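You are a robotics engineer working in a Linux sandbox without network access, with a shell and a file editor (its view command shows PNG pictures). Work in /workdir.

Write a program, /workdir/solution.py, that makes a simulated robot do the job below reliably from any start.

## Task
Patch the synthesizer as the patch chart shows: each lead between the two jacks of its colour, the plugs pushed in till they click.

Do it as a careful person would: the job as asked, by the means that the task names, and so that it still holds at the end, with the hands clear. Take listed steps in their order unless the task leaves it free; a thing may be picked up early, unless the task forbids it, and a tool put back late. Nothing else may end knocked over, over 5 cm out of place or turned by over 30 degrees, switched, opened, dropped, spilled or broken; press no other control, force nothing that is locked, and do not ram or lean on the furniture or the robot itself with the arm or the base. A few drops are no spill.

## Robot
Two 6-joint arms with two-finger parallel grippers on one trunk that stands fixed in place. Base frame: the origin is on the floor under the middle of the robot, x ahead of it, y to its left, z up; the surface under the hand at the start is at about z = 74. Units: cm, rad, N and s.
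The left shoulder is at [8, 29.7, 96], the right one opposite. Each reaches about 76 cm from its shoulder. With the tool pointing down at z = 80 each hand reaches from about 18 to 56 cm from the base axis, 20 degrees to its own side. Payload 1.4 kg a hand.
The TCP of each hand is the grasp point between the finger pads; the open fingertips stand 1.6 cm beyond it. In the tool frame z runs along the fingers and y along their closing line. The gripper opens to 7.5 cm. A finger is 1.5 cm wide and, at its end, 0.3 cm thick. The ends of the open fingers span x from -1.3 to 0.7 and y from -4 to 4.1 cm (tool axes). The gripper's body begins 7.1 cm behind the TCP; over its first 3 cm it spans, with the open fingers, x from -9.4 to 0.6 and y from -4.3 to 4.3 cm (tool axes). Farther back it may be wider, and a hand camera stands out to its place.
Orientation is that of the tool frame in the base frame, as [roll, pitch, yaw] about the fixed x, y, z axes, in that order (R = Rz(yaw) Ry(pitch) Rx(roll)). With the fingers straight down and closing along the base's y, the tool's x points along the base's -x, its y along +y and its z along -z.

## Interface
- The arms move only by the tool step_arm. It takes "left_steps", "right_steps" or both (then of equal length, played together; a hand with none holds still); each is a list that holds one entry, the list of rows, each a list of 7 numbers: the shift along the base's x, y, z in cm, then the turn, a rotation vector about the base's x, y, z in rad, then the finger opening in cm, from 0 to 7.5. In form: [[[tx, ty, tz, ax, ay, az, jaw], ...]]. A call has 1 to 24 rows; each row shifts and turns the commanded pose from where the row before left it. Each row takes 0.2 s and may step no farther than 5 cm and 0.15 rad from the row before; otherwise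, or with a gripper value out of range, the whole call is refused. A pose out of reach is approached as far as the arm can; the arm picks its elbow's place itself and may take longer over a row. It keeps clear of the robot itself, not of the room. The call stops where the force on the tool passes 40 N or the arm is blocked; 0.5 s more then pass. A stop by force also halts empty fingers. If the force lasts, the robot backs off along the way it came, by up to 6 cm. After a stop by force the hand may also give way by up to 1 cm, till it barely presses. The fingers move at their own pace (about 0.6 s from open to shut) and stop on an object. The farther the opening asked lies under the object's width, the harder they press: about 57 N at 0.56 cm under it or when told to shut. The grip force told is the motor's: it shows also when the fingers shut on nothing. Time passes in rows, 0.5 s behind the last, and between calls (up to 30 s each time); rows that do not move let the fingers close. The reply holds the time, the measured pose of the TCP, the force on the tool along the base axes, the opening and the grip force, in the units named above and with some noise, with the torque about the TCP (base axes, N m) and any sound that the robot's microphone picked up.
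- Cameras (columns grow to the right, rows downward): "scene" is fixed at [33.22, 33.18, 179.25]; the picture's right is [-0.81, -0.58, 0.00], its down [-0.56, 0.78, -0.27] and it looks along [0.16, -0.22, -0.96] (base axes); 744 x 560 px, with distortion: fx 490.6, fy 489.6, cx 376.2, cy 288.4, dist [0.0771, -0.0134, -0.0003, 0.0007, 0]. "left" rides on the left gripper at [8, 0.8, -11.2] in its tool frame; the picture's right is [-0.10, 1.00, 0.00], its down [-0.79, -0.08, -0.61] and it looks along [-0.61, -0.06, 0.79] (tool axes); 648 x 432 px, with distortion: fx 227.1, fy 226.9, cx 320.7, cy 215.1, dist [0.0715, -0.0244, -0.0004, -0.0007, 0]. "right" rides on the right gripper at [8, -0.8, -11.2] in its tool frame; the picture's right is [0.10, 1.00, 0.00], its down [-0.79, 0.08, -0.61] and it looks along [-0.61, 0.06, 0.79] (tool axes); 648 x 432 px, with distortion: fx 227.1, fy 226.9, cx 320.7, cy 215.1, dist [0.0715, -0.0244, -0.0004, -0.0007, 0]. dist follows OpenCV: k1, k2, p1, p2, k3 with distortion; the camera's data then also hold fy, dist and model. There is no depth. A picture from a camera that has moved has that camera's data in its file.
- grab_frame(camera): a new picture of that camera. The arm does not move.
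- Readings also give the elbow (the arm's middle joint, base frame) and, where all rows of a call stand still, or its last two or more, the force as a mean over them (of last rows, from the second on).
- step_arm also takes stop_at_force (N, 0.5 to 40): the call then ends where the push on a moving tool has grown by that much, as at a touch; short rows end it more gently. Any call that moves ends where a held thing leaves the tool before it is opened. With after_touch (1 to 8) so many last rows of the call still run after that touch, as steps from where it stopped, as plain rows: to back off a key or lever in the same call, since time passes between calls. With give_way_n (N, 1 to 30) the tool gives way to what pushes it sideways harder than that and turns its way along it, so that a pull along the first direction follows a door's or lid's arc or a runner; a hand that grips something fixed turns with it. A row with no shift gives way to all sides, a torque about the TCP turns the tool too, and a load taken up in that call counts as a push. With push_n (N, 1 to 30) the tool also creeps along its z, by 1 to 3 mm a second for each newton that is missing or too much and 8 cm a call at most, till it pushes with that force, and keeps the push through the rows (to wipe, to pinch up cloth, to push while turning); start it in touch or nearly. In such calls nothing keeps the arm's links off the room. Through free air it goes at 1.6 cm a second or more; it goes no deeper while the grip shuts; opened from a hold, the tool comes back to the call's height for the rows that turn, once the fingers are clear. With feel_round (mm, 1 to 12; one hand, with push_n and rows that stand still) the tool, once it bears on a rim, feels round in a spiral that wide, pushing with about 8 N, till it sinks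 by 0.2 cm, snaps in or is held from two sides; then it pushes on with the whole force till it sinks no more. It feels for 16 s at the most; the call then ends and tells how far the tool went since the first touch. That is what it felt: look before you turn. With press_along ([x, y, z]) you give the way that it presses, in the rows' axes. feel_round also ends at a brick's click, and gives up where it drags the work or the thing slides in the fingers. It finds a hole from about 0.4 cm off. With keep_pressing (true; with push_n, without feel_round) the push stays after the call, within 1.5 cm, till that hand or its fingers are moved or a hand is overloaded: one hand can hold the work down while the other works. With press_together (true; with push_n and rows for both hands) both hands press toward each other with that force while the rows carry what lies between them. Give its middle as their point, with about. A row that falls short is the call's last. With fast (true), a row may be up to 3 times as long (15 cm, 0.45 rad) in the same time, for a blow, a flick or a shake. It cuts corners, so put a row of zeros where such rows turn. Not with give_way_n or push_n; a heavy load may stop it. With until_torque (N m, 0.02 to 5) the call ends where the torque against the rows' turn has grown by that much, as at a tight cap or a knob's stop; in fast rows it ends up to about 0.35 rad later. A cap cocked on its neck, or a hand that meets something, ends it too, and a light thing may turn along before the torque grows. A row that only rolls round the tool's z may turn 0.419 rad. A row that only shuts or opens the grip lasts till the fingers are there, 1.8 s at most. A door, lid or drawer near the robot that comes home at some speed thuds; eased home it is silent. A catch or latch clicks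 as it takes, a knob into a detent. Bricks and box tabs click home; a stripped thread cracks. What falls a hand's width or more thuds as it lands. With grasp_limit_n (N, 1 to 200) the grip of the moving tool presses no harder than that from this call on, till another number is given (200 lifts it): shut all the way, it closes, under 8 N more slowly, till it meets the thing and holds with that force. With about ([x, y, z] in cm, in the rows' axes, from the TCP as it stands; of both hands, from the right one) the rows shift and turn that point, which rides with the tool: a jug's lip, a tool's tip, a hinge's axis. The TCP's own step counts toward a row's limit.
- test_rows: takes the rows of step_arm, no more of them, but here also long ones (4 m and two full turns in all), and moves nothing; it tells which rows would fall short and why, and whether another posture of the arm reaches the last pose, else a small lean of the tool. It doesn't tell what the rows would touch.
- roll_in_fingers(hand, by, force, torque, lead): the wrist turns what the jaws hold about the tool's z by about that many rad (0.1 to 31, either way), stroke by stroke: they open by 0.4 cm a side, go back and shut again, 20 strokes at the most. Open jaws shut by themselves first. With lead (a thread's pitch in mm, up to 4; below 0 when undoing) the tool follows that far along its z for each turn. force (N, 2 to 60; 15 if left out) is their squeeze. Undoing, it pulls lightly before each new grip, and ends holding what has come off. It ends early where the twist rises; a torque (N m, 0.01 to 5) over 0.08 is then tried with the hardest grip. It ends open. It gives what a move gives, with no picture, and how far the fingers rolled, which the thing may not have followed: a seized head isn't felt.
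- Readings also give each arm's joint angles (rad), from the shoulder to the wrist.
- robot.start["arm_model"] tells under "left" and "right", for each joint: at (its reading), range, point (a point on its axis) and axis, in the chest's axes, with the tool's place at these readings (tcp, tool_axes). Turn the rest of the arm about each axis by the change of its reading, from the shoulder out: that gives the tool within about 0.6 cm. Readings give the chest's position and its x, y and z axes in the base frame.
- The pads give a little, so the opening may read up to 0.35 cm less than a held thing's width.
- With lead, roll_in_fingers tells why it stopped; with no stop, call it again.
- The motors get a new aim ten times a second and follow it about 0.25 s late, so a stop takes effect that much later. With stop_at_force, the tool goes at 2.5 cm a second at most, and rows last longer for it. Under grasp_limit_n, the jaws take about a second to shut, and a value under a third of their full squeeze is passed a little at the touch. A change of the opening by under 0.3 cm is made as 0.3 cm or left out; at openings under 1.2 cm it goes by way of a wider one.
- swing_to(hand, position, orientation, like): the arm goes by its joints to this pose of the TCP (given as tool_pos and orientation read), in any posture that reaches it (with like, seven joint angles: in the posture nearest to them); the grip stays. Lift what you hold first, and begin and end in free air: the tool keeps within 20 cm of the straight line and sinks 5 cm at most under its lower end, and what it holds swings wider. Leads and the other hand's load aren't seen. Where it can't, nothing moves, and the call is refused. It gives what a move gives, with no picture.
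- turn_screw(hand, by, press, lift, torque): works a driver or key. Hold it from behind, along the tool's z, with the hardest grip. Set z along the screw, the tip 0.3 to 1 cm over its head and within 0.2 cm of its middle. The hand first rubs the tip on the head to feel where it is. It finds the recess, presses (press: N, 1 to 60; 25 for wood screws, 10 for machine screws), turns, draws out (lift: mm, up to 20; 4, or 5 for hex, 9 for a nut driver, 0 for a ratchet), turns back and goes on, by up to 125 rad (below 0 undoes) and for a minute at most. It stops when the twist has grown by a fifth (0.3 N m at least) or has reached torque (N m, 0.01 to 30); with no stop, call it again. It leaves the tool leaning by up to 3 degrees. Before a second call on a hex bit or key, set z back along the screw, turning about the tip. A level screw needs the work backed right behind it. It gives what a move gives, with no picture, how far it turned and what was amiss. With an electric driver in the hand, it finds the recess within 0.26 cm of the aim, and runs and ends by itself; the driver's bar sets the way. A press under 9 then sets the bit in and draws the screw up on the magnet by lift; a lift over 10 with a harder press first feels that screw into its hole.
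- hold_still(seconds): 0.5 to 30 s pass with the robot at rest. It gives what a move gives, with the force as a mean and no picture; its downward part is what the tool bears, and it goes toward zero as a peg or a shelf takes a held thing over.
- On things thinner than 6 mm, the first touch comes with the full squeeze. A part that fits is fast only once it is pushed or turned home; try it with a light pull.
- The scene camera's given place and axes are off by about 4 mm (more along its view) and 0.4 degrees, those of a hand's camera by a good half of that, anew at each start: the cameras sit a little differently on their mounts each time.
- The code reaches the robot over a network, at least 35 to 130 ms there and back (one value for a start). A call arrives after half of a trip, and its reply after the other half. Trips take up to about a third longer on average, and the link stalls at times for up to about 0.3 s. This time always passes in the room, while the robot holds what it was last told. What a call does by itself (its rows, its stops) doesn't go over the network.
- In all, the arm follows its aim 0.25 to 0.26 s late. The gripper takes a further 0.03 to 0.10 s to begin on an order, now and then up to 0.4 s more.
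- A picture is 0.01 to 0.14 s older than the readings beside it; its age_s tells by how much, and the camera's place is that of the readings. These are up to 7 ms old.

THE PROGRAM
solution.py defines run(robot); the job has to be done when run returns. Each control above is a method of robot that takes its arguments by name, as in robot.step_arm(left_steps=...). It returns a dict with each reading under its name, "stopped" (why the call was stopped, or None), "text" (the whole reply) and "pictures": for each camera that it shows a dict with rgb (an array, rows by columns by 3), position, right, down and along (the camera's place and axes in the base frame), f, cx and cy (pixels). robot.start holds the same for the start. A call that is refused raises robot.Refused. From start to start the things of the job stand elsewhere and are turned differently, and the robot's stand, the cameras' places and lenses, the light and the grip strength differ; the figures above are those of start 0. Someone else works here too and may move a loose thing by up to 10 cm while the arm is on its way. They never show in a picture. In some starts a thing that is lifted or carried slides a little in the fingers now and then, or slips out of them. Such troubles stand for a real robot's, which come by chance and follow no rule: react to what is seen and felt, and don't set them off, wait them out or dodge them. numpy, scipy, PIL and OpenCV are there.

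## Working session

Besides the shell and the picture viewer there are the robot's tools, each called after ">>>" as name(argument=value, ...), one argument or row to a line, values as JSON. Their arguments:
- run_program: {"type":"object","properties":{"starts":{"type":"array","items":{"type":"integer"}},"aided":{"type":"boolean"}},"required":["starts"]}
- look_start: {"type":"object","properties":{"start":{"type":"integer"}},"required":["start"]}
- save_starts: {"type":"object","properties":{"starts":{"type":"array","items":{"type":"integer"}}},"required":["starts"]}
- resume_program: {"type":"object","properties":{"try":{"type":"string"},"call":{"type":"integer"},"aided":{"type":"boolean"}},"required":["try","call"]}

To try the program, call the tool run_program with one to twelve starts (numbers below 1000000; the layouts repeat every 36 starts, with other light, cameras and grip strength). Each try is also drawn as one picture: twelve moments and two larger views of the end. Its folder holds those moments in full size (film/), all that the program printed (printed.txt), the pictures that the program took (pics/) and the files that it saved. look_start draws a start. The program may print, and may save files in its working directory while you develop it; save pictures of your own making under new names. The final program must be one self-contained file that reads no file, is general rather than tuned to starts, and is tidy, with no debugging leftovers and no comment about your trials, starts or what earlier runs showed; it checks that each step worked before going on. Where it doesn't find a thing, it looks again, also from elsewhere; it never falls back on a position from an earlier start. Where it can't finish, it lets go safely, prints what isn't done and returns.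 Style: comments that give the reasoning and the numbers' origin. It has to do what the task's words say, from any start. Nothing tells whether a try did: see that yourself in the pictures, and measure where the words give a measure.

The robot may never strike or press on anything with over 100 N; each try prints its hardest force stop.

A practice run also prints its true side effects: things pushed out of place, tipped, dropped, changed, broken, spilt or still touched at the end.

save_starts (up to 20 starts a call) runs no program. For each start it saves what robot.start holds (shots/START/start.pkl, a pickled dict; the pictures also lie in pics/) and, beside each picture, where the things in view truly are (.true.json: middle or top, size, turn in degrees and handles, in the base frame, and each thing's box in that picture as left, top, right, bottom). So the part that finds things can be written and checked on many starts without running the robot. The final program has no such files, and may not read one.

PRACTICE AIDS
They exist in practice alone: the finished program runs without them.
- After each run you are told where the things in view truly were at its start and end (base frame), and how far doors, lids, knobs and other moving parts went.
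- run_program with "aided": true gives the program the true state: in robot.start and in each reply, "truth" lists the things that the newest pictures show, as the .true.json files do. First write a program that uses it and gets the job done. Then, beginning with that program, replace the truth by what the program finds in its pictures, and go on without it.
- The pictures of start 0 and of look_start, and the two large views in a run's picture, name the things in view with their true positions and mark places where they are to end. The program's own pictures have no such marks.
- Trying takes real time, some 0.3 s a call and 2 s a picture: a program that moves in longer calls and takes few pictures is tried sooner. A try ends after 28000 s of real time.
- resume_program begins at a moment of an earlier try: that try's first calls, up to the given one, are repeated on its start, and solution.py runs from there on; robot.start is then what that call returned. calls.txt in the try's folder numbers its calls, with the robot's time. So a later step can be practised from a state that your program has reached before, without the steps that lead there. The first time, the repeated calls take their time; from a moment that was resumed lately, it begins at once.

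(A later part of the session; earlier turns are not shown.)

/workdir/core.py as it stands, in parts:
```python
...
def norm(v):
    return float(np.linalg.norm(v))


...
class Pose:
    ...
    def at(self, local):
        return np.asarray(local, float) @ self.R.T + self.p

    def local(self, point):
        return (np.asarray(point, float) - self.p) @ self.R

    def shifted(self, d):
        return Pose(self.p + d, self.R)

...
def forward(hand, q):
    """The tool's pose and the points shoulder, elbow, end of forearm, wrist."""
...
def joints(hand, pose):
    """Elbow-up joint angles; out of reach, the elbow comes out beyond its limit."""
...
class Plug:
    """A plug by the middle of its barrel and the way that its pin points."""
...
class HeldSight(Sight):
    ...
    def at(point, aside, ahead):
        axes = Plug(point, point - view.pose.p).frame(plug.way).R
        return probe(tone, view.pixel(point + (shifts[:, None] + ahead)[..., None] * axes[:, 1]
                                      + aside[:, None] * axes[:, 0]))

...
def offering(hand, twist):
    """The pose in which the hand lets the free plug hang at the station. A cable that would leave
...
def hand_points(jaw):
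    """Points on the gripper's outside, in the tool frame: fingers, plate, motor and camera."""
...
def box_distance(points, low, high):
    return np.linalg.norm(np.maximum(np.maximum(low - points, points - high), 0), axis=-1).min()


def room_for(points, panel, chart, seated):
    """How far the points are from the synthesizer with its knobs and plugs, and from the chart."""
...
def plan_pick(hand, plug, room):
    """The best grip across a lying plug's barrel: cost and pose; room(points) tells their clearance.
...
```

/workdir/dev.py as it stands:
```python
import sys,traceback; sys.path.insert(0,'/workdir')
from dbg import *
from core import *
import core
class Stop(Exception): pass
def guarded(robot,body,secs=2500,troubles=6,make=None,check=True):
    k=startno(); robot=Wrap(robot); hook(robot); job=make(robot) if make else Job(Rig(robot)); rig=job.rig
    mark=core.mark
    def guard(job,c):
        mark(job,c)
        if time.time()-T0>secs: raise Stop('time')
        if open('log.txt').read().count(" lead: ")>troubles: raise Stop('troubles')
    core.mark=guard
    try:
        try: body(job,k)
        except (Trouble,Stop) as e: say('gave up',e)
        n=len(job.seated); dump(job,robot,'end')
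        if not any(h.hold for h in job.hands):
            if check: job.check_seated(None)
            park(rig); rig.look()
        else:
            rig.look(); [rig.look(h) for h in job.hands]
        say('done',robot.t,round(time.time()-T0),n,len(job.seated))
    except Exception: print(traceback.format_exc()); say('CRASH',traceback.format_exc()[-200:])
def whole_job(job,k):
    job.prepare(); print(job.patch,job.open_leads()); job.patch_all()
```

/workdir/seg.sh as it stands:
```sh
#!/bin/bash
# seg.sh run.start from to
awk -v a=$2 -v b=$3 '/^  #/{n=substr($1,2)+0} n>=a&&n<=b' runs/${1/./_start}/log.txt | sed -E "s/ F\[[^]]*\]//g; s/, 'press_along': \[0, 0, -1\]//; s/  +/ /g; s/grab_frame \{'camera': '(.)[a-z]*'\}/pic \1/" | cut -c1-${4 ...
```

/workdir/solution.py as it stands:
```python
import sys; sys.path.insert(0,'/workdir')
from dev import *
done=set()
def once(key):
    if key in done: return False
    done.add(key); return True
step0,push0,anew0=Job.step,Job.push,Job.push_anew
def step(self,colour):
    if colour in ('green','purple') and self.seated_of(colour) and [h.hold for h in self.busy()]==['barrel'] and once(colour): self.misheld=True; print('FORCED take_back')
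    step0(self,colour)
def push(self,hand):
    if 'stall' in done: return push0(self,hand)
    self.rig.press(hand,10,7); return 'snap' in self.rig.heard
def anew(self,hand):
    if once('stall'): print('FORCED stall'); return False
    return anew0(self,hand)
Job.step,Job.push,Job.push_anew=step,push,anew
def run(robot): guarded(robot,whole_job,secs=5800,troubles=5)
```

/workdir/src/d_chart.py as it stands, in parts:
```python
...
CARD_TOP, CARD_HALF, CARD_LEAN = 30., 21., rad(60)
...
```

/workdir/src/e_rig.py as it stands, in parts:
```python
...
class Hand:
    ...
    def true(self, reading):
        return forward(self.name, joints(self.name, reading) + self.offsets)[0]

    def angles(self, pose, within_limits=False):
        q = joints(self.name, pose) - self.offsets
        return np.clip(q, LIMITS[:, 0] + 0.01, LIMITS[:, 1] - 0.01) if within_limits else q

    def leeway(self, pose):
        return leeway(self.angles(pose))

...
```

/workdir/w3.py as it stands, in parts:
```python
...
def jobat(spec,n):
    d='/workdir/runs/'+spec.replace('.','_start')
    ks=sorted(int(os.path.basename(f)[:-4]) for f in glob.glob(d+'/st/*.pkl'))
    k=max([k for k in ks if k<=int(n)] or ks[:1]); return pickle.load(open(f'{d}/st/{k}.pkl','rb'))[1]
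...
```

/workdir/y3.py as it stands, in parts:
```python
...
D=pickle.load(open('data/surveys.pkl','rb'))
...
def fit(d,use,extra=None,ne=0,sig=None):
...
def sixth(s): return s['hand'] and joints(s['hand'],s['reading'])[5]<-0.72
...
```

```bash
cd /workdir && for r in 028 029 030 031; do echo -n "$r: "; for d in runs/${r}_start*; do echo -n "${d##*start}:$(grep -c '^PECK snap' $d/log.txt)/$(grep -c '^pushed' $d/log.txt)/$(grep -c '^PECK [0-9]' $d/log.txt) "; done; echo; done; diff <(sed -n '/def push(/,/def insert/p' old/src_ctx8a/h_job.py) <(sed -n '/def push(/,/def insert/p' src/h_job.py) | head -120; grep -n -A8 "def barrel_grip" old/src_ctx8a/g_plan.py; grep -n -A22 "def remeasure" old/src_ctx8a/h_job.py; ls old
```

```text
028: 0:0/0/0 
029: 0:7/2/0 1:0/2/0 10:1/4/0 11:8/1/0 2:8/2/0 3:5/4/0 4:2/1/0 5:0/0/0 6:3/0/0 7:7/2/0 8:1/0/0 9:4/1/0 
030: 36:0/0/0 37:15/1/0 38:14/0/0 39:14/6/0 40:11/8/0 42:10/6/0 43:12/6/0 44:16/0/0 45:12/4/0 46:5/4/0 47:13/3/0 48:12/7/0 
031: 36:8/8/44 38:14/2/16 40:14/3/9 41:11/6/25 46:14/2/7 48:12/4/27 49:6/0/4 50:15/4/20 51:12/4/12 52:5/3/34 54:11/5/25 55:12/4/29 
18,20c18,24
<     def push_anew(self, hand, tip):
<         """A plug that is well in stands by itself. If it goes no farther, the fingertips have met
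<         the panel or a cable, or it is wedged askew: the fingers take it anew and higher up."""
---
>     def ease_off(self, hand, jaw):
>         self.rig.press(hand, 1, 4)
>         self.rig.grip(hand, jaw)
> 
>     def push_anew(self, hand):
>         """A plug that is well in stands by itself. If it goes no farther, the fingertips may have
>         met the panel or a cable, or it is wedged askew: the fingers take it anew and higher up."""
22,36c26,56
<         standing = by_tip(hand.drift.inverse().at(tip), -UP)
<         for rise in (0.6, 0.3):
<             rig.press(hand, 1, 4)
<             rig.grip(hand, 2.2)
<             pose = hand.pose.shifted(rise * UP)
<             rig.go({hand: pose}, speed=3)
<             rig.settle(hand, pose, 0.15)
<             hand.plug = flat(standing.under(hand.pose.inverse()), hand.midline)
<             rig.grip(hand, 0)
<             self.check_holds()
<             rig.press(hand, 27, 12)
<             log('pushed again', rig.heard)
<             if 'snap' in rig.heard:
<                 return True
<         return False
---
>         self.ease_off(hand, 2.2)
>         pose = hand.pose.shifted(0.6 * UP)
>         rig.go({hand: pose}, speed=3)
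>         rig.settle(hand, pose, 0.15)
>         rig.grip(hand, 0)
>         self.check_holds()
>         rig.press(hand, 27, 12)
>         log('pushed again', rig.heard)
>         return 'snap' in rig.heard
> 
>     def draw(self, hand, colour, tip):
>         """The open fingers take a plug that stands in a jack, with its tip there, and draw it."""
>         rig = self.rig
>         self.panel_view(hand)
>         plug = by_tip(hand.drift.inverse().at(tip), -UP)
>         pose = upright(hand, barrel_grip(self.lean_for(hand, colour)), plug.tip)
>         rig.go({hand: pose}, speed=4)
>         rig.settle(hand, pose, 0.15)
>         hand.plug, hand.hold = flat(plug.under(hand.pose.inverse()), hand.midline), 'barrel'
>         rig.grip(hand, 0)
>         log('drawn', hand.width, hand.plug.tip)
>         self.check_holds()
>         rig.go({hand: hand.aim.shifted(5 * UP)}, speed=3)
> 
>     def stir(self, hand, spot):
>         """Sweeps cables away from the jack: the tip goes round it, just above the panel."""
>         centre = hand.aim.shifted(spot - self.panel_view(hand).tool.at(hand.plug.tip))
>         heights = np.r_[3, 2, 1, 0.5, [0.15] * 26, 1, 2, 3]
>         angles = (-1) ** len(self.blocked) * 0.35 * np.arange(len(heights)) + 2 * len(self.blocked)
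>         log('stir')
>         self.rig.send({hand: [centre.shifted(1.6 * level(a) + h * UP) for a, h in zip(angles, heights)]})
38c58
<     def peck(self, hand, colour, spot):
---
>     def peck(self, hand, colour, jack):
41,46c61,70
<         rig, outward = self.rig, rot_z(bearing(hand.name, spot))
<         overshoot = outward @ [0.1, 0, 0]    # the arm yields outward as it bears on the panel
<         hand.drift = SAME
<         for offset in PECKS:
<             target = spot + outward @ [*offset, 0]
<             rig.go({hand: upright(hand, hand.plug, hand.drift.inverse().at(target + 4 * UP))}, speed=10)
---
>         rig, spot = self.rig, self.spot(jack)
>         outward = rot_z(bearing(hand.name, spot))
>         hand.drift, touched, cluttered, misses = SAME, False, jack in self.blocked, 0
>         for _ in PECKS:
>             target = spot + outward @ [PECKS[misses][0] - INWARD, PECKS[misses][1], 0]
>             above = upright(hand, hand.plug, hand.drift.inverse().at(target + 4 * UP))
>             rig.go({hand: above}, speed=10)
>             if cluttered:
>                 self.stir(hand, spot)
>                 rig.go({hand: above}, speed=5)
49,51c73,74
<                 if height == 2:
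<                     self.follow_slide(hand, colour, view)
<                 error = target - overshoot + height * UP - view.tool.at(hand.plug.tip)
---
>                 self.remeasure(hand, colour, view, touched)
>                 error = target + height * UP - view.tool.at(hand.plug.tip)
54c77
<                 log('PECK snap', offset, ((hand.drift * hand.pose).at(hand.plug.tip) - spot) @ outward)
---
>                 log('PECK snap', misses, ((hand.drift * hand.pose).at(hand.plug.tip) - spot) @ outward)
59c82
<             log('PECK', offset, (tip - spot) @ outward, 'last error', error @ outward)
---
>             log('PECK', misses, (tip - spot) @ outward, 'last error', error @ outward)
61,65c84,96
<                 return self.push_anew(hand, spot - depth * UP)
<             # The tip lies on the panel, which tells what the camera can't: its place along the line of sight.
<             overshoot += 0.6 * (tip - target) * [1, 1, 0]
<             ray = tip - view.pose.p
<             hand.plug = Plug(hand.plug.middle + ray * depth / ray[2] @ view.tool.R, hand.plug.way)
---
>                 if self.push_anew(hand):
>                     return True
>                 # What keeps it out then is a cable under the barrel, 0.3 cm thick.
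>                 self.blocked.append(jack)
>                 self.ease_off(hand, 2.2)
>                 self.draw(hand, colour, spot - min(depth, PIN_LENGTH - 0.3) * UP)
>                 touched, cluttered, misses = False, True, 0
>             else:
>                 # The tip lies on the panel, which tells what the camera can't: how far off it is.
>                 ray = tip - view.pose.p
>                 shift = np.clip(depth, -0.45, 0.45) * ray / ray[2]
>                 hand.plug = Plug(hand.plug.middle + shift @ view.tool.R, hand.plug.way)
>                 touched, cluttered, misses = True, misses == 3, misses + 1
25:def barrel_grip(lean):
26-    """The barrel's rear in the fingertips. At a lean of 25 degrees the hand is equally narrow
27-    before and behind the upright plug, and the fingertips end 0.7 cm above the panel."""
28-    way = np.array([np.sin(lean), 0, np.cos(lean)])
29-    return by_tip([-0.55, 0, 0] + 5.4 * way, way)
30-
31-
32-def flat(plug, midline=0.):
33-    """A plug in the tool frame as the shut pads must hold it: midway between them."""
cal.pkl
cal0.pkl
dev.py
geo.py
kin.py
src_ctx3
src_ctx4
src_ctx5
src_ctx6
src_ctx7
src_ctx8a
t1.py
t2.py
t4.py
t5.py
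vis.py
```

```bash
cd /workdir && grep -l "give_way_n" runs/*/solution.py runs/*/log.txt 2>/dev/null | head -20; echo; grep -l "feel_round" runs/*/log.txt 2>/dev/null | head -20; ls *.md notes* 2>/dev/null; ls runs | cut -c1-3 | uniq -c | tr '\n' ' '
```

```text
runs/016_start0/log.txt
runs/020_start0/log.txt
runs/021_start0/log.txt
runs/022_start0/log.txt
runs/022_start2/log.txt
runs/022_start3/log.txt
runs/022_start4/log.txt
runs/022_start6/log.txt
runs/022_start7/log.txt
runs/023_start6/log.txt
runs/024_start0/log.txt
runs/024_start1/log.txt
runs/024_start10/log.txt
runs/024_start11/log.txt
runs/024_start2/log.txt
runs/024_start3/log.txt
runs/024_start4/log.txt
runs/024_start5/log.txt
runs/024_start6/log.txt
runs/024_start7/log.txt
      1 002       1 004       1 005       1 006       1 007       3 008       2 009       1 010       1 011       1 012       1 013       1 014       1 015       1 016       1 017      12 018      10 019       1 020       6 021       6 022       1 023      12 024      12 025      12 026      12 027       1 028      12 029      12 030      12 031 
```

```bash
cd /workdir && grep -n -E "body|lead:" runs/031_start49/log.txt | cut -c1-330 | head -24; cat runs/031_start49/printed.txt | tail -5 | cut -c1-300; grep -l "body" runs/0[23]*/log.txt
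```

```text
241:orange lead: a move fell short (out of reach)
253:orange lead: a move fell short (out of reach)
596:  #366 549.6 r:[18.49, 8.68, 85.21] F[-1.4, -3.4, 0.8] w2.78  {'right hand out of reach, approached as f': "row 15 (row 15: the arm would meet the robot's body; short by 1.1 cm and 0.017 rad)"}
597:blue lead: a move fell short (out of reach)
618:  #381 576.2 r:[20.83, 7.66, 76.46] F[2.0, 3.6, -0.7] w2.78  {'right hand out of reach, approached as f': "row 4 (row 4: the arm would meet the robot's body; short by 0.5 cm and 0.0 rad)"}
619:blue lead: a move fell short (out of reach)
651:  #402 629.4 r:[18.38, 8.5, 85.36] F[-1.4, -6.1, -0.3] w2.78  {'right hand out of reach, approached as f': "row 15 (row 15: the arm would meet the robot's body; short by 1.2 cm and 0.017 rad)"}
652:blue lead: a move fell short (out of reach)
670:blue lead: a move fell short (out of reach)
701:  #434 678.0 r:[21.24, -19.99, 99.07] F[-0.6, -0.2, 3.2] w3.08  {'right hand out of reach, approached as f': "row 8 (row 8: the arm would meet the robot's body; short by 0.4 cm and 0.017 rad)"}
gave up troubles
done 686.7 1497 6 6
runs/031_start49/log.txt
```

View /workdir/runs/031_start49/film.png

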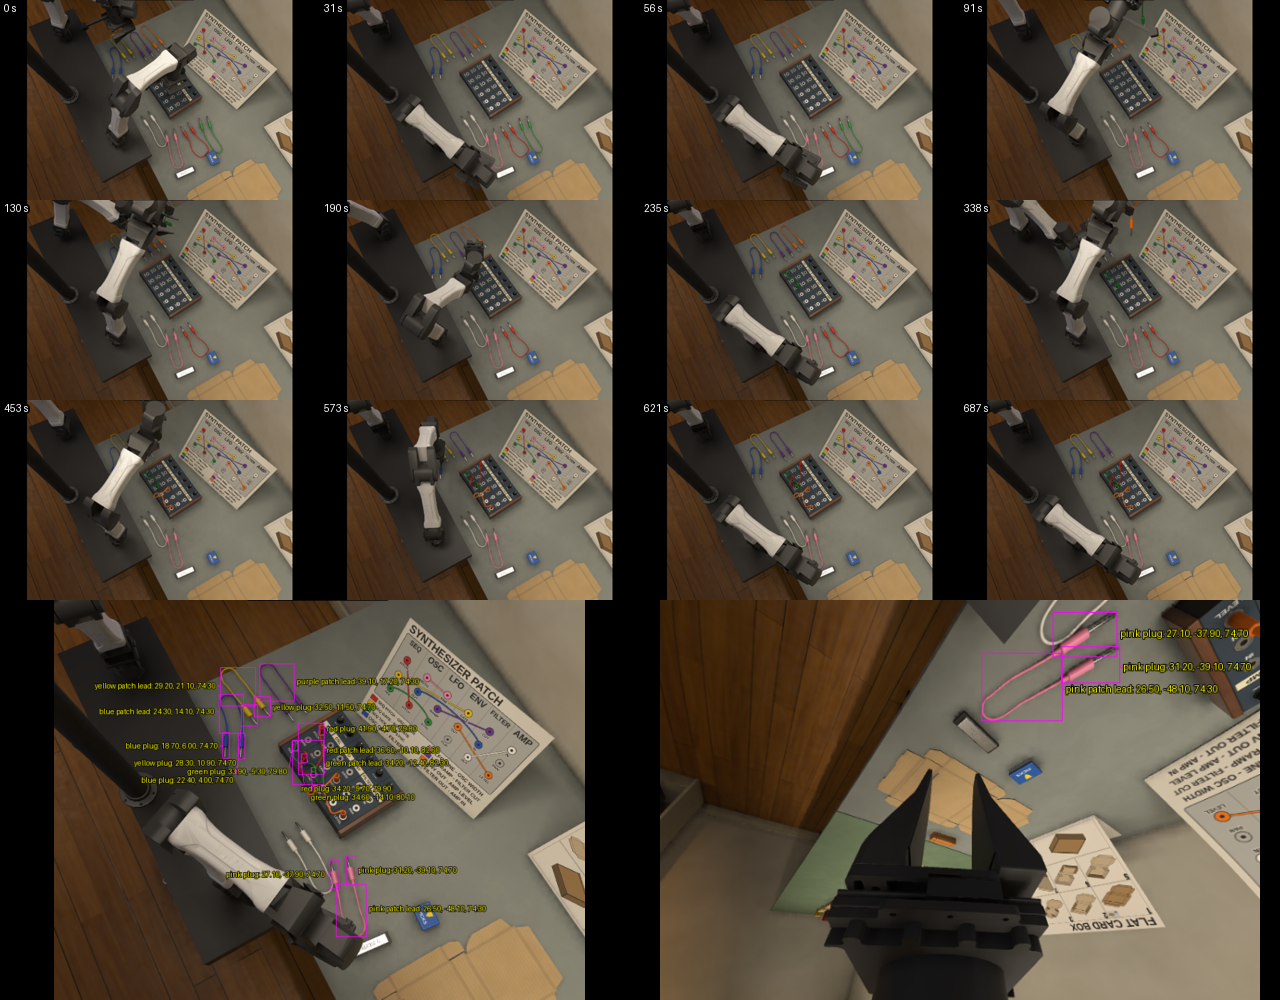

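```bash
cd /workdir && sed -n 364,368p runs/031_start49/calls.txt | cut -c1-400; cat > y5.py <<'E'
from w3 import *
for n,pl in ((366,None),):
    job=jobat('031.49',n)
    for mid,way in (([18.7,6.0,74.7],[-.5,-.86,0]),([22.4,4.0,74.7],[-.5,-.86,0])):
        for h in job.hands:
            c,pose=plan_pick(h,Plug(mid,way),lambda p:room_for(p,job.panel,job.chart,job.seated))
            if pose is None: print(h.name,None); continue
            for back in (0,8):
                P=pose.shifted(-back*pose.R[:,2]); b=P.at(hand_points(2.8)); arm=forward(h.name,h.angles(P))[1]
                k=np.linalg.norm(b[:,:2],axis=1).argmin()
                print(h.name,round(c,2),P.p,'x',P.R[:,0],'z',P.R[:,2],'nearest',b[k],'minx',b[:,0].min().round(1),'arm',arm[1:].round(0).tolist())
E
python3 y5.py; ./seg.sh 031.49 428 436 200
```

```text
364 541.2 s grab_frame
365 546.0 s step_arm
366 549.6 s step_arm
367 551.1 s hold_still
368 552.1 s step_arm
left 0.0 [18.7   6.   75.75] x [0.5  0.86 0.  ] z [ 0.  0. -1.] nearest [10.17  0.09 82.15] minx 10.2 arm [[12.0, 18.0, 120.0], [18.0, 3.0, 100.0], [18.0, 4.0, 93.0]]
left 0.0 [18.7   6.   83.75] x [0.5  0.86 0.  ] z [ 0.  0. -1.] nearest [10.17  0.09 90.15] minx 10.2 arm [[9.0, 23.0, 122.0], [18.0, 3.0, 108.0], [18.0, 4.0, 101.0]]
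right 0.0 [18.7   6.   75.75] x [-0.5  -0.86  0.  ] z [ 0.  0. -1.] nearest [11.84 -1.81 86.35] minx 11.8 arm [[12.0, -10.0, 114.0], [19.0, 11.0, 100.0], [19.0, 11.0, 93.0]]
right 0.0 [18.7   6.   83.75] x [-0.5  -0.86  0.  ] z [ 0.  0. -1.] nearest [11.84 -1.81 94.35] minx 11.8 arm [[12.0, -12.0, 116.0], [19.0, 11.0, 108.0], [19.0, 11.0, 101.0]]
left 0.0 [22.4   4.   75.75] x [-0.5  -0.86  0.  ] z [ 0.  0. -1.] nearest [15.54 -3.81 86.35] minx 15.5 arm [[15.0, 21.0, 120.0], [26.0, 9.0, 100.0], [26.0, 10.0, 93.0]]
left 0.0 [22.4   4.   83.75] x [-0.5  -0.86  0.  ] z [ 0.  0. -1.] nearest [15.54 -3.81 94.35] minx 15.5 arm [[11.0, 25.0, 122.0], [26.0, 9.0, 108.0], [26.0, 10.0, 101.0]]
right 0.0 [22.4   4.   75.75] x [-0.5  -0.86  0.  ] z [ 0.  0. -1.] nearest [15.54 -3.81 86.35] minx 15.5 arm [[14.0, -11.0, 114.0], [23.0, 9.0, 100.0], [23.0, 10.0, 93.0]]
right 0.0 [22.4   4.   83.75] x [-0.5  -0.86  0.  ] z [ 0.  0. -1.] nearest [15.54 -3.81 94.35] minx 15.5 arm [[13.0, -13.0, 117.0], [23.0, 9.0, 108.0], [23.0, 10.0, 101.0]]
 #428 pic l
drift 36 [-0.27 -0.23 0.12]
 #429 670.8 l:[36.86, 38.23, 109.64] w3.0 
 #430 674.2 l:[10.8, 48.59, 100.12] w3.0 
 #431 675.0 r:[33.91, -20.34, 104.51] w3.08 {'right hand out of reach, approached as f': 'row 1 (row 1: joint 4 at its end (1 is at the shoulder); short by 0.7 cm and 0.0 rad)'}
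 #432 pic r
synth [37, 37] 0.31
 #433 pic r
drift 37 [-0.19 0.02 0.07]
 #434 678.0 r:[21.24, -19.99, 99.07] w3.08 {'right hand out of reach, approached as f': "row 8 (row 8: the arm would meet the robot's body; short by 0.4 cm and 0.017 rad)"}
 #435 pic r
synth [32, 32] 0.17
 #436 pic r
drift 32 [-0.45 -0.15 -0.02]
```

```bash
cd /workdir && grep -n -E "^STATE|^PECK|^push|heard|FORCED" runs/031_start49/log.txt | sed -E "s/ F\[[^]]*\]//g; s/, 'press_along': \[0, 0, -1\]//" | cut -c1-140 | sed -n 1,42p; ./seg.sh 031.40 238 258 150 | grep -v -E "^(ends|drift|midline)"
```

```text
37:STATE green 34 [('left', None), ('right', None)] t 62.8 real 98
50:STATE green 42 [('left', None), ('right', 'across')] t 75.4 real 118
73:STATE green 56 [('left', 'pin'), ('right', 'across')] t 99.6 real 178
77:STATE green 59 [('left', 'pin'), ('right', None)] t 106.0 real 196
90:STATE green 68 [('left', None), ('right', 'barrel')] t 116.0 real 221
111:STATE green 80 [('left', 'pin'), ('right', 'barrel')] t 131.1 real 259
133:PECK 0 [-0.03  0.06 -1.58] last error [-0.13  0.   -1.46]
134:FORCED stall
162:push 10 2.09
163:  #109 167.1 r:[32.77, -3.9, 82.39] w1.27 {'push_n': 20} {'heard': 'snap'}
164:push 20 3.43
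165:PECK snap 0 [-0.14  0.   -3.07]
169:STATE green 112 [('left', 'pin'), ('right', None)] t 171.7 real 391
183:STATE green 122 [('left', None), ('right', 'barrel')] t 186.0 real 421
184:FORCED take_back
197:STATE green 132 [('left', 'pin'), ('right', None)] t 201.8 real 467
210:STATE green 141 [('left', None), ('right', 'barrel')] t 211.7 real 485
225:push 10 2.37
227:push 20 2.88
228:  #151 225.9 r:[33.67, -13.01, 82.02] w1.27 {'push_n': 27} {'heard': 'snap'}
229:push 27 4.04
230:PECK snap 0 [-0.01 -0.04 -3.45]
234:STATE orange 154 [('left', None), ('right', None)] t 230.6 real 542
245:STATE orange 161 [('left', None), ('right', None)] t 244.1 real 554
257:STATE orange 169 [('left', None), ('right', None)] t 256.7 real 569
270:STATE orange 177 [('left', None), ('right', 'across')] t 270.0 real 586
302:STATE orange 196 [('left', 'pin'), ('right', 'across')] t 310.8 real 670
306:STATE orange 199 [('left', 'pin'), ('right', None)] t 317.2 real 687
319:STATE orange 208 [('left', None), ('right', 'barrel')] t 327.2 real 711
340:STATE orange 220 [('left', 'pin'), ('right', 'barrel')] t 343.7 real 745
360:push 10 0.45
363:PECK 0 [-0.1  -0.05  0.1 ] last error [ 0.01  0.1  -1.52]
376:push 10 2.18
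377:  #238 364.1 r:[38.04, -17.53, 82.34] w1.24 {'push_n': 20} {'heard': 'snap'}
378:push 20 3.49
379:PECK snap 1 [-0.04  0.03 -3.05]
383:STATE orange 241 [('left', 'pin'), ('right', None)] t 368.8 real 824
397:STATE orange 251 [('left', None), ('right', 'barrel')] t 383.4 real 855
412:push 10 2.14
414:push 20 2.93
415:  #261 398.0 r:[35.07, -27.23, 81.87] w1.27 {'push_n': 27} {'heard': 'snap'}
416:push 27 3.81
 #238 387.2 l:[44.45, -7.83, 83.26] w1.26 {'push_n': 10} 
push 10 1.87
 #239 389.2 l:[44.42, -7.81, 82.98] w1.26 {'push_n': 20} 
push 20 2.15
 #240 391.2 l:[44.55, -7.94, 81.49] w1.26 {'push_n': 27} 
push 27 3.64
 #241 pic l
PECK 0 [ 0.3 -0.07 -2.8 ] last error [-0.1 0.15 -1.55]
 #242 392.8 l:[44.56, -7.97, 81.64] w1.26 {'push_n': 1} {'heard': 'snap'}
 #243 394.6 l:[44.57, -8.03, 81.68] w2.16 
 #244 395.7 l:[44.67, -8.16, 82.0] w2.16 
 #245 396.5 l:[44.67, -8.11, 82.13] w2.16 
 #246 397.3 l:[44.55, -7.92, 82.19] w2.16 
 #247 398.5 l:[44.52, -7.97, 82.18] w1.26 
 #248 401.5 l:[44.46, -7.96, 81.5] w1.26 {'push_n': 27} 
pushed again 
 #249 402.9 l:[44.53, -8.0, 82.0] w1.26 {'push_n': 1} 
 #250 404.6 l:[44.54, -8.03, 82.05] w2.16 
 #251 pic l
 #252 405.6 l:[44.69, -8.22, 82.1] w2.16 
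 #253 406.4 l:[44.63, -8.15, 82.06] w2.16 
 #254 407.6 l:[44.56, -8.17, 82.07] w1.26 
drawn 1.26 [ 2.26 -0.1 4.55]
 #255 410.0 l:[44.54, -8.04, 86.99] w1.26 {'heard': 'pop'}
 #256 411.1 l:[44.66, -7.98, 88.75] w1.26 
 #257 pic l
stir
 #258 416.6 l:[46.06, -9.07, 85.26] w1.26 
```

```bash
cd /workdir && cp -r src old/src_ctx9a && cat y3.py && cat > y6.py <<'E'
from w3 import *
job=jobat('031.41',184)
for h in job.hands:
    print(h.name,h.hold,h.plug and (h.plug.middle,h.plug.way))
    if h.hold:
        for tw in (0,.7,-.7):
            p=offering(h,tw); print(p.p,h.angles(p),h.leeway(p))
E
python3 y6.py; ./seg.sh 031.41 172 186 150
```

```text
from w3 import *
D=pickle.load(open('data/surveys.pkl','rb'))
class V:
    pixel=View.pixel
def fit(d,use,extra=None,ne=0,sig=None):
    S=[s for s in d['S'] if use(s)]
    arm = np.r_[rad([1.5, 1, 1, 3.5, 3.5, 3.5]), [0.2] * 3, [rad(0.25)] * 3, sig if ne else []]; na=len(arm)
    doubt = np.r_[arm, arm, [0.4, 0.4, 0.8], [rad(0.4)] * 3, [3, 3, 0.1, 0.15]]
    panel=d['panel']; yaw = np.arctan2(panel.R[1, 0], panel.R[0, 0])
    def model(x,s):
        if not s['hand']: return d['scene'].nudged(x[2*na:2*na+6])
        k=list(SIDE).index(s['hand'])*na; q=joints(s['hand'],s['reading']); e=extra(s['hand'],q,x[k+12:k+na]) if ne else 0
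        return forward(s['hand'],q+x[k:k+6]+e)[0]*d['given'][s['hand']].nudged(x[k+6:k+12])
    def errs(z,S):
        x=z*doubt; place=panel_pose(panel.p[0]+x[-4],panel.p[1]+x[-3],yaw+x[-2],PANEL_Z+x[-1])
        for s in S:
            v=V(); v.pose,v.f,v.c,v.dist=model(x,s),s['f'],s['c'],s['dist']; yield v.pixel(place.at(s['points']))-s['pixels']
    def misfit(z): return np.concatenate([np.r_[((e-e.mean(0))/0.6).ravel(),e.mean(0)/(0.8 if s['hand'] else 0.2)] for e,s in zip(errs(z,S),S)]+[z])
    z=least_squares(misfit,np.zeros(len(doubt)),loss='soft_l1',f_scale=2.,max_nfev=25).x; x=z*doubt
    return x[:na],x[na:2*na],[(s,e) for s,e in zip(d['S'],errs(z,d['S']))],z
def sixth(s): return s['hand'] and joints(s['hand'],s['reading'])[5]<-0.72
if __name__=='__main__':
  for spec,d in D.items():
    if spec=='031.52': d['S']=[s for s in d['S'] if s['n']<31]
    L,R,E,z=fit(d,lambda s:not sixth(s))
    print(spec,'mounts',L[6:9],R[6:9],'rms',np.array([np.sqrt((e**2).sum(1).mean()) for s,e in E if not sixth(s)]).max().round(1),[(s['hand'][0],len(e),e.mean(0).round(1).tolist(),joints(s['hand'],s['reading']).round(2).tolist()[3:]) for s,e in E if sixth(s)])
left None None
right None None
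 #172 271.3 l:[46.24, 15.62, 82.72] w1.26 {'push_n': 10} 
push 10 2.27
 #173 273.2 l:[46.18, 15.61, 81.24] w1.26 {'push_n': 20} {'heard': 'snap'}
push 20 3.74
PECK snap 0 [-0.04 -0.05 -3.19]
 #174 274.6 l:[46.25, 15.6, 81.49] w1.26 {'push_n': 1} 
 #175 276.2 l:[46.25, 15.57, 81.54] w2.76 
 #176 278.4 l:[45.94, 15.67, 97.18] w2.76 
STATE orange 176 [('left', None), ('right', None)] t 278.4 real 642
 #177 283.4 l:[12.23, 50.16, 100.2] w2.76 r:[12.95, -49.98, 100.37] w3.0 
 #178 pic s
synth [46, 46] 0.03
lying orange [(np.float64(1.14), array([67.04, 16.92, 74.7 ])), (np.float64(1.14), array([71.25, 16.57, 74.7 ])), (np.float64(0.33), array([75.03, 46.
 #179 289.1 l:[43.05, 53.21, 107.02] w2.76 
 #180 292.9 l:[66.89, 20.95, 81.78] w2.76 
 #181 pic l
lying orange [(np.float64(1.17), array([70.92, 17.28, 74.7 ])), (np.float64(1.16), array([66.86, 17.49, 74.7 ])), (np.float64(0.84), array([66.83, 17.
 #182 294.6 l:[69.62, 18.62, 78.2] w2.76 
 #183 295.9 l:[70.39, 17.94, 76.19] w2.77 
 #184 297.1 l:[71.04, 17.65, 76.22] w1.23 
picked 1.23 [-0.07 -0.37 1.01]
 #185 298.1 l:[68.48, 19.29, 78.32] w1.23 
STATE orange 185 [('left', 'across'), ('right', None)] t 298.1 real 670
 #186 301.7 l:[63.0, 20.32, 130.39] w1.23 
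orange lead: the left hand cannot reach [ 44. 10. 149.]
```

```bash
cd /workdir && sed -i "s/031.41',184/031.41',185/" y6.py && python3 y6.py; cat > y7.py <<'E'
from y3 import *
for spec,d in D.items():
    if spec=='031.52': d['S']=[s for s in d['S'] if s['n']<31]
    L,R,E,z=fit(d,lambda s:True)
    r=np.array([np.sqrt((e**2).sum(1).mean()) for s,e in E])
    if r.max()>2: print(spec,r.round(1),[int(bool(sixth(s))) for s,e in E])
    print(spec,'elbows',np.round([joints(s['hand'],s['reading'])[2] for s,e in E if s['hand']],2))
E
python3 y7.py
```

```text
left across (array([-0.07,  0.  ,  1.01]), array([-0.91, -0.  ,  0.42]))
[ 44.39  10.31 149.34] [ 0.47  0.24  0.42  0.51  1.56 -0.02] -0.025297855948717862
[ 44.39  10.31 149.34] [ 0.47  0.24  0.42  0.51  1.56 -0.02] -0.025297855948717862
[ 44.39  10.31 149.34] [ 0.47  0.24  0.42  0.51  1.56 -0.02] -0.025297855948717862
right None None
031.36 [0.2 2.1 1.9 0.4 2.9 0.5 4.2 0.7 0.2 0.4 1.  0.5 0.4] [0, 0, 0, 0, 0, 0, 1, 0, 0, 0, 0, 0, 1]
031.36 elbows [0.96 1.27 0.72 2.11 2.15 0.64 0.98 1.32 0.73 2.12 2.18 0.63]
031.38 elbows [0.99 1.5  0.89 2.22 2.27 1.01 1.08 1.57 1.02 2.27 2.31 1.08]
031.40 elbows [0.79 1.16 0.72 2.03 2.08 0.58 0.91 1.58 0.96 2.23 2.28 1.02]
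031.41 [0.  0.7 1.  0.3 0.7 0.3 0.7 0.6 0.4 0.7 2.1 0.8 0.6] [0, 0, 0, 0, 0, 0, 1, 0, 0, 0, 0, 0, 0]
031.41 elbows [0.9  1.22 0.81 2.05 2.1  0.74 0.91 0.75 0.85 1.88 1.93 0.58]
031.46 elbows [1.25 1.44 1.25 0.69 1.01 0.74 1.94 2.01 1.17 1.77 1.24 2.36 2.39 1.28]
031.48 elbows [0.96 0.7  0.86 1.77 1.83 0.7  1.05 1.59 1.   2.26 2.32 1.1 ]
031.49 elbows [0.56 0.74 0.78 1.83 1.91 0.61 1.19 2.06 1.72 2.56 2.57 1.78]
031.50 elbows [0.83 0.78 0.56 1.66 1.72 0.72 1.11 1.75 1.25 2.36 2.41 1.33]
031.51 elbows [1.25 1.03 1.68 1.17 2.33 2.38 1.26 1.17 1.76 1.22 2.34 2.39 1.31]
031.52 [0.1 2.  2.3 0.7 2.3 0.6 8.8 1.6 1.4 0.4 1.6 0.4 4.3] [0, 0, 0, 0, 0, 0, 1, 0, 0, 0, 0, 0, 1]
031.52 elbows [0.92 1.15 0.8  2.06 2.1  0.64 0.97 1.34 0.74 2.12 2.16 0.64]
031.54 elbows [0.94 1.2  0.76 2.05 2.09 0.65 0.95 1.64 1.12 2.3  2.35 1.22]
031.55 elbows [1.   1.51 0.94 2.25 2.27 1.04 1.01 1.55 0.92 2.23 2.29 1.05]
030.37 elbows [0.62 0.58 0.69 1.68 1.75 0.84 1.18 1.91 1.47 2.46 2.51 1.57]
030.39 elbows [0.9  1.23 0.81 2.05 2.12 0.76 0.98 1.34 0.75 2.12 2.17 0.62]
030.42 [0.1 1.1 2.3 0.9 3.3 0.5 4.  0.7 1.1 0.8 1.2 1.1 0.5 0.6 1.1 0.7 0.3 1.6 0.2 0.9 0.7 0.8 0.8 0.3] [0, 0, 0, 0, 0, 0, 1, 0, 0, 0, 0, 0, 1, 0, 0, 0, 0, 1, 0, 0, 0, 0, 0, 1]
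030.42 elbows [0.84 1.34 0.75 2.12 2.17 0.79 1.05 1.45 0.82 2.21 2.28 1.03 0.94 1.33 0.71 2.16 0.82 1.04 1.43 0.82 2.23 2.27 1.  ]
030.43 elbows [1.26 1.   1.61 1.03 2.26 2.32 1.17 1.17 1.76 1.29 2.37 2.42 1.37]
030.44 elbows [0.82 0.96 0.75 1.95 1.99 0.61 0.96 1.47 0.72 2.15 2.2  0.79]
030.45 elbows [1.12 1.83 1.35 2.39 2.45 1.43 1.03 1.37 0.85 2.17 2.22 0.88]
030.47 elbows [0.94 1.59 1.01 2.26 2.3  1.12 0.97 1.12 0.77 2.06 2.11 0.7 ]
```

```bash
cd /workdir && cat src/d_chart.py | head -50; cat > y8.py <<'E'
from y3 import *
for spec,d in D.items():
    job=jobat(spec,60)
    if job.chart is None: continue
    out=[]
    for s in d['S']:
        if not s['hand']: continue
        h=job.rig.hands[s['hand']]; P=h.true(s['reading']); b=P.at(hand_points(7.5))
        out.append(box_distance(job.chart.local(b), [0, -CARD_HALF, -12], [CARD_TOP, CARD_HALF, 0.]))
    print(spec,np.round(out,0)[:12].astype(int),job.panel.local(job.chart.p).round(1))
E
python3 y8.py
```

```text
# ---------------------------------------------------------------- the chart
# Chart frame: origin amid the card's lower edge, x up the card, y to the left. As measured on
# rectified pictures, the card is 30 by 42 cm, leans at 60 degrees and draws the jacks as discs
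# of 2 cm, 6.52 by 4.45 cm apart.

CARD_TOP, CARD_HALF, CARD_LEAN = 30., 21., rad(60)


def disc_place(jack):
    return np.array([17.1 + 4.45 * (1 - jack[1]), 6.52 * (2.5 - jack[0]), 0.])


def chart_drawing(scale):
    """The card without its colours: a grey field in columns, the discs' rims and holes, the key."""
    k = 20
    image = np.full((int((CARD_TOP + 2) * k), int((2 * CARD_HALF + 2) * k)), 125, np.uint8)

    def box(x0, x1, y0, y1, grey):
        cv2.rectangle(image, px(x0, y0), px(x1, y1), grey, -1)

    def px(x, y):
        return int(round((CARD_HALF + 1 - y) * k - .5)), int(round((CARD_TOP + 1 - x) * k - .5))

    box(0, CARD_TOP, -CARD_HALF, CARD_HALF, 200)
    box(27.6, 29.4, -7.8, 19.6, 110)
    box(8.9, 27.1, -19.7, 19.7, 160)
    for x in (1.7, 3.6, 5.45, 7.3):
        for y in (18.85, -1.25):
            box(x - 0.7, x + 0.7, y - 1, y + 1, 100)
            box(x - 0.45, x + 0.45, y - 15, y - 1.5, 120)
    for col, row in GRID:
        x, y, _ = disc_place((col, row))
        word = 0.3 * len(LABELS[row][col])
        cv2.circle(image, px(x, y), k, 100, -1)
        cv2.circle(image, px(x, y), int(0.35 * k), 40, -1)
        box(x - 1.95, x - 1.3, y - word, y + word, 110)
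        if row == 0:
            box(24.9, 26.1, y - 2.1, y + 2.1, 100)
    return cv2.resize(image, None, fx=scale / k, fy=scale / k, interpolation=cv2.INTER_AREA)


def search_chart(view, panel):
    """The chart behind the synthesizer: correlation and pose."""
    grey = cv2.GaussianBlur(cv2.cvtColor(view.rgb, cv2.COLOR_RGB2GRAY), (0, 0), 0.7)

    def trial(foot, yaw, scale, template):
        frame = Pose(foot, rot_z(yaw) @ rot_y(-CARD_LEAN))
        image = view.plan(frame, (CARD_TOP + 3.5, CARD_HALF + 21), (CARD_TOP + 7, 2 * CARD_HALF + 42), scale, grey)
031.36 [33 22 25 33 28 23 31 21 28 33 25 22] [22.6 14.9 -4.8]
031.38 [31 24 29 36 26 25 33 25 27 37 29 25] [23.9 -9.7 -5.1]
031.40 [37 28 35 40 31 29 35 29 31 41 33 29] [27.3  2.9 -4.9]
031.41 [37 27 34 39 31 28 40 28 37 40 32 30] [25.8  6.8 -4.8]
031.46 [40 42 36 34 23 30 34 27 29 22 26 33] [23.6  3.9 -4.8]
031.48 [36 24 34 35 26 27 33 25 26 36 30 25] [22.6  4.5 -4.9]
031.49 [28 20 28 29 19 21 23 21 21 31 29 22] [20.6 -8.3 -4.9]
031.50 [42 30 38 40 32 32 34 28 31 40 32 28] [28.7  4.  -4.9]
031.51 [34 30 24 28 36 28 25 31 24 28 35 26] [22.5 14.  -5. ]
031.52 [33 24 32 36 27 25 35 25 29 36 29 25] [23.   1.4 -4.9]
031.54 [38 28 35 39 30 29 34 29 31 41 35 30] [28.3 -2.3 -4.8]
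031.55 [34 26 29 38 31 27 34 26 30 37 28 26] [26.4  8.7 -5.1]
030.37 [33 23 31 32 22 24 29 25 24 33 33 25] [24.1 -4.3 -4.8]
030.39 [31 21 28 33 25 22 31 21 26 33 25 22] [19.  -2.  -4.9]
030.42 [34 26 32 37 28 26 35 26 28 38 32 27] [26.8 -9.9 -4.9]
030.43 [39 36 30 34 42 32 30 35 30 34 42 33] [29.2 -5.5 -5. ]
030.44 [31 21 29 32 24 22 33 24 24 33 30 24] [ 21.2 -15.2  -5. ]
030.45 [27 22 26 33 25 22 30 21 26 33 25 22] [ 22.7 -10.6  -4.7]
030.47 [31 25 30 37 27 26 37 26 32 38 31 28] [23.2  8.5 -5. ]
```

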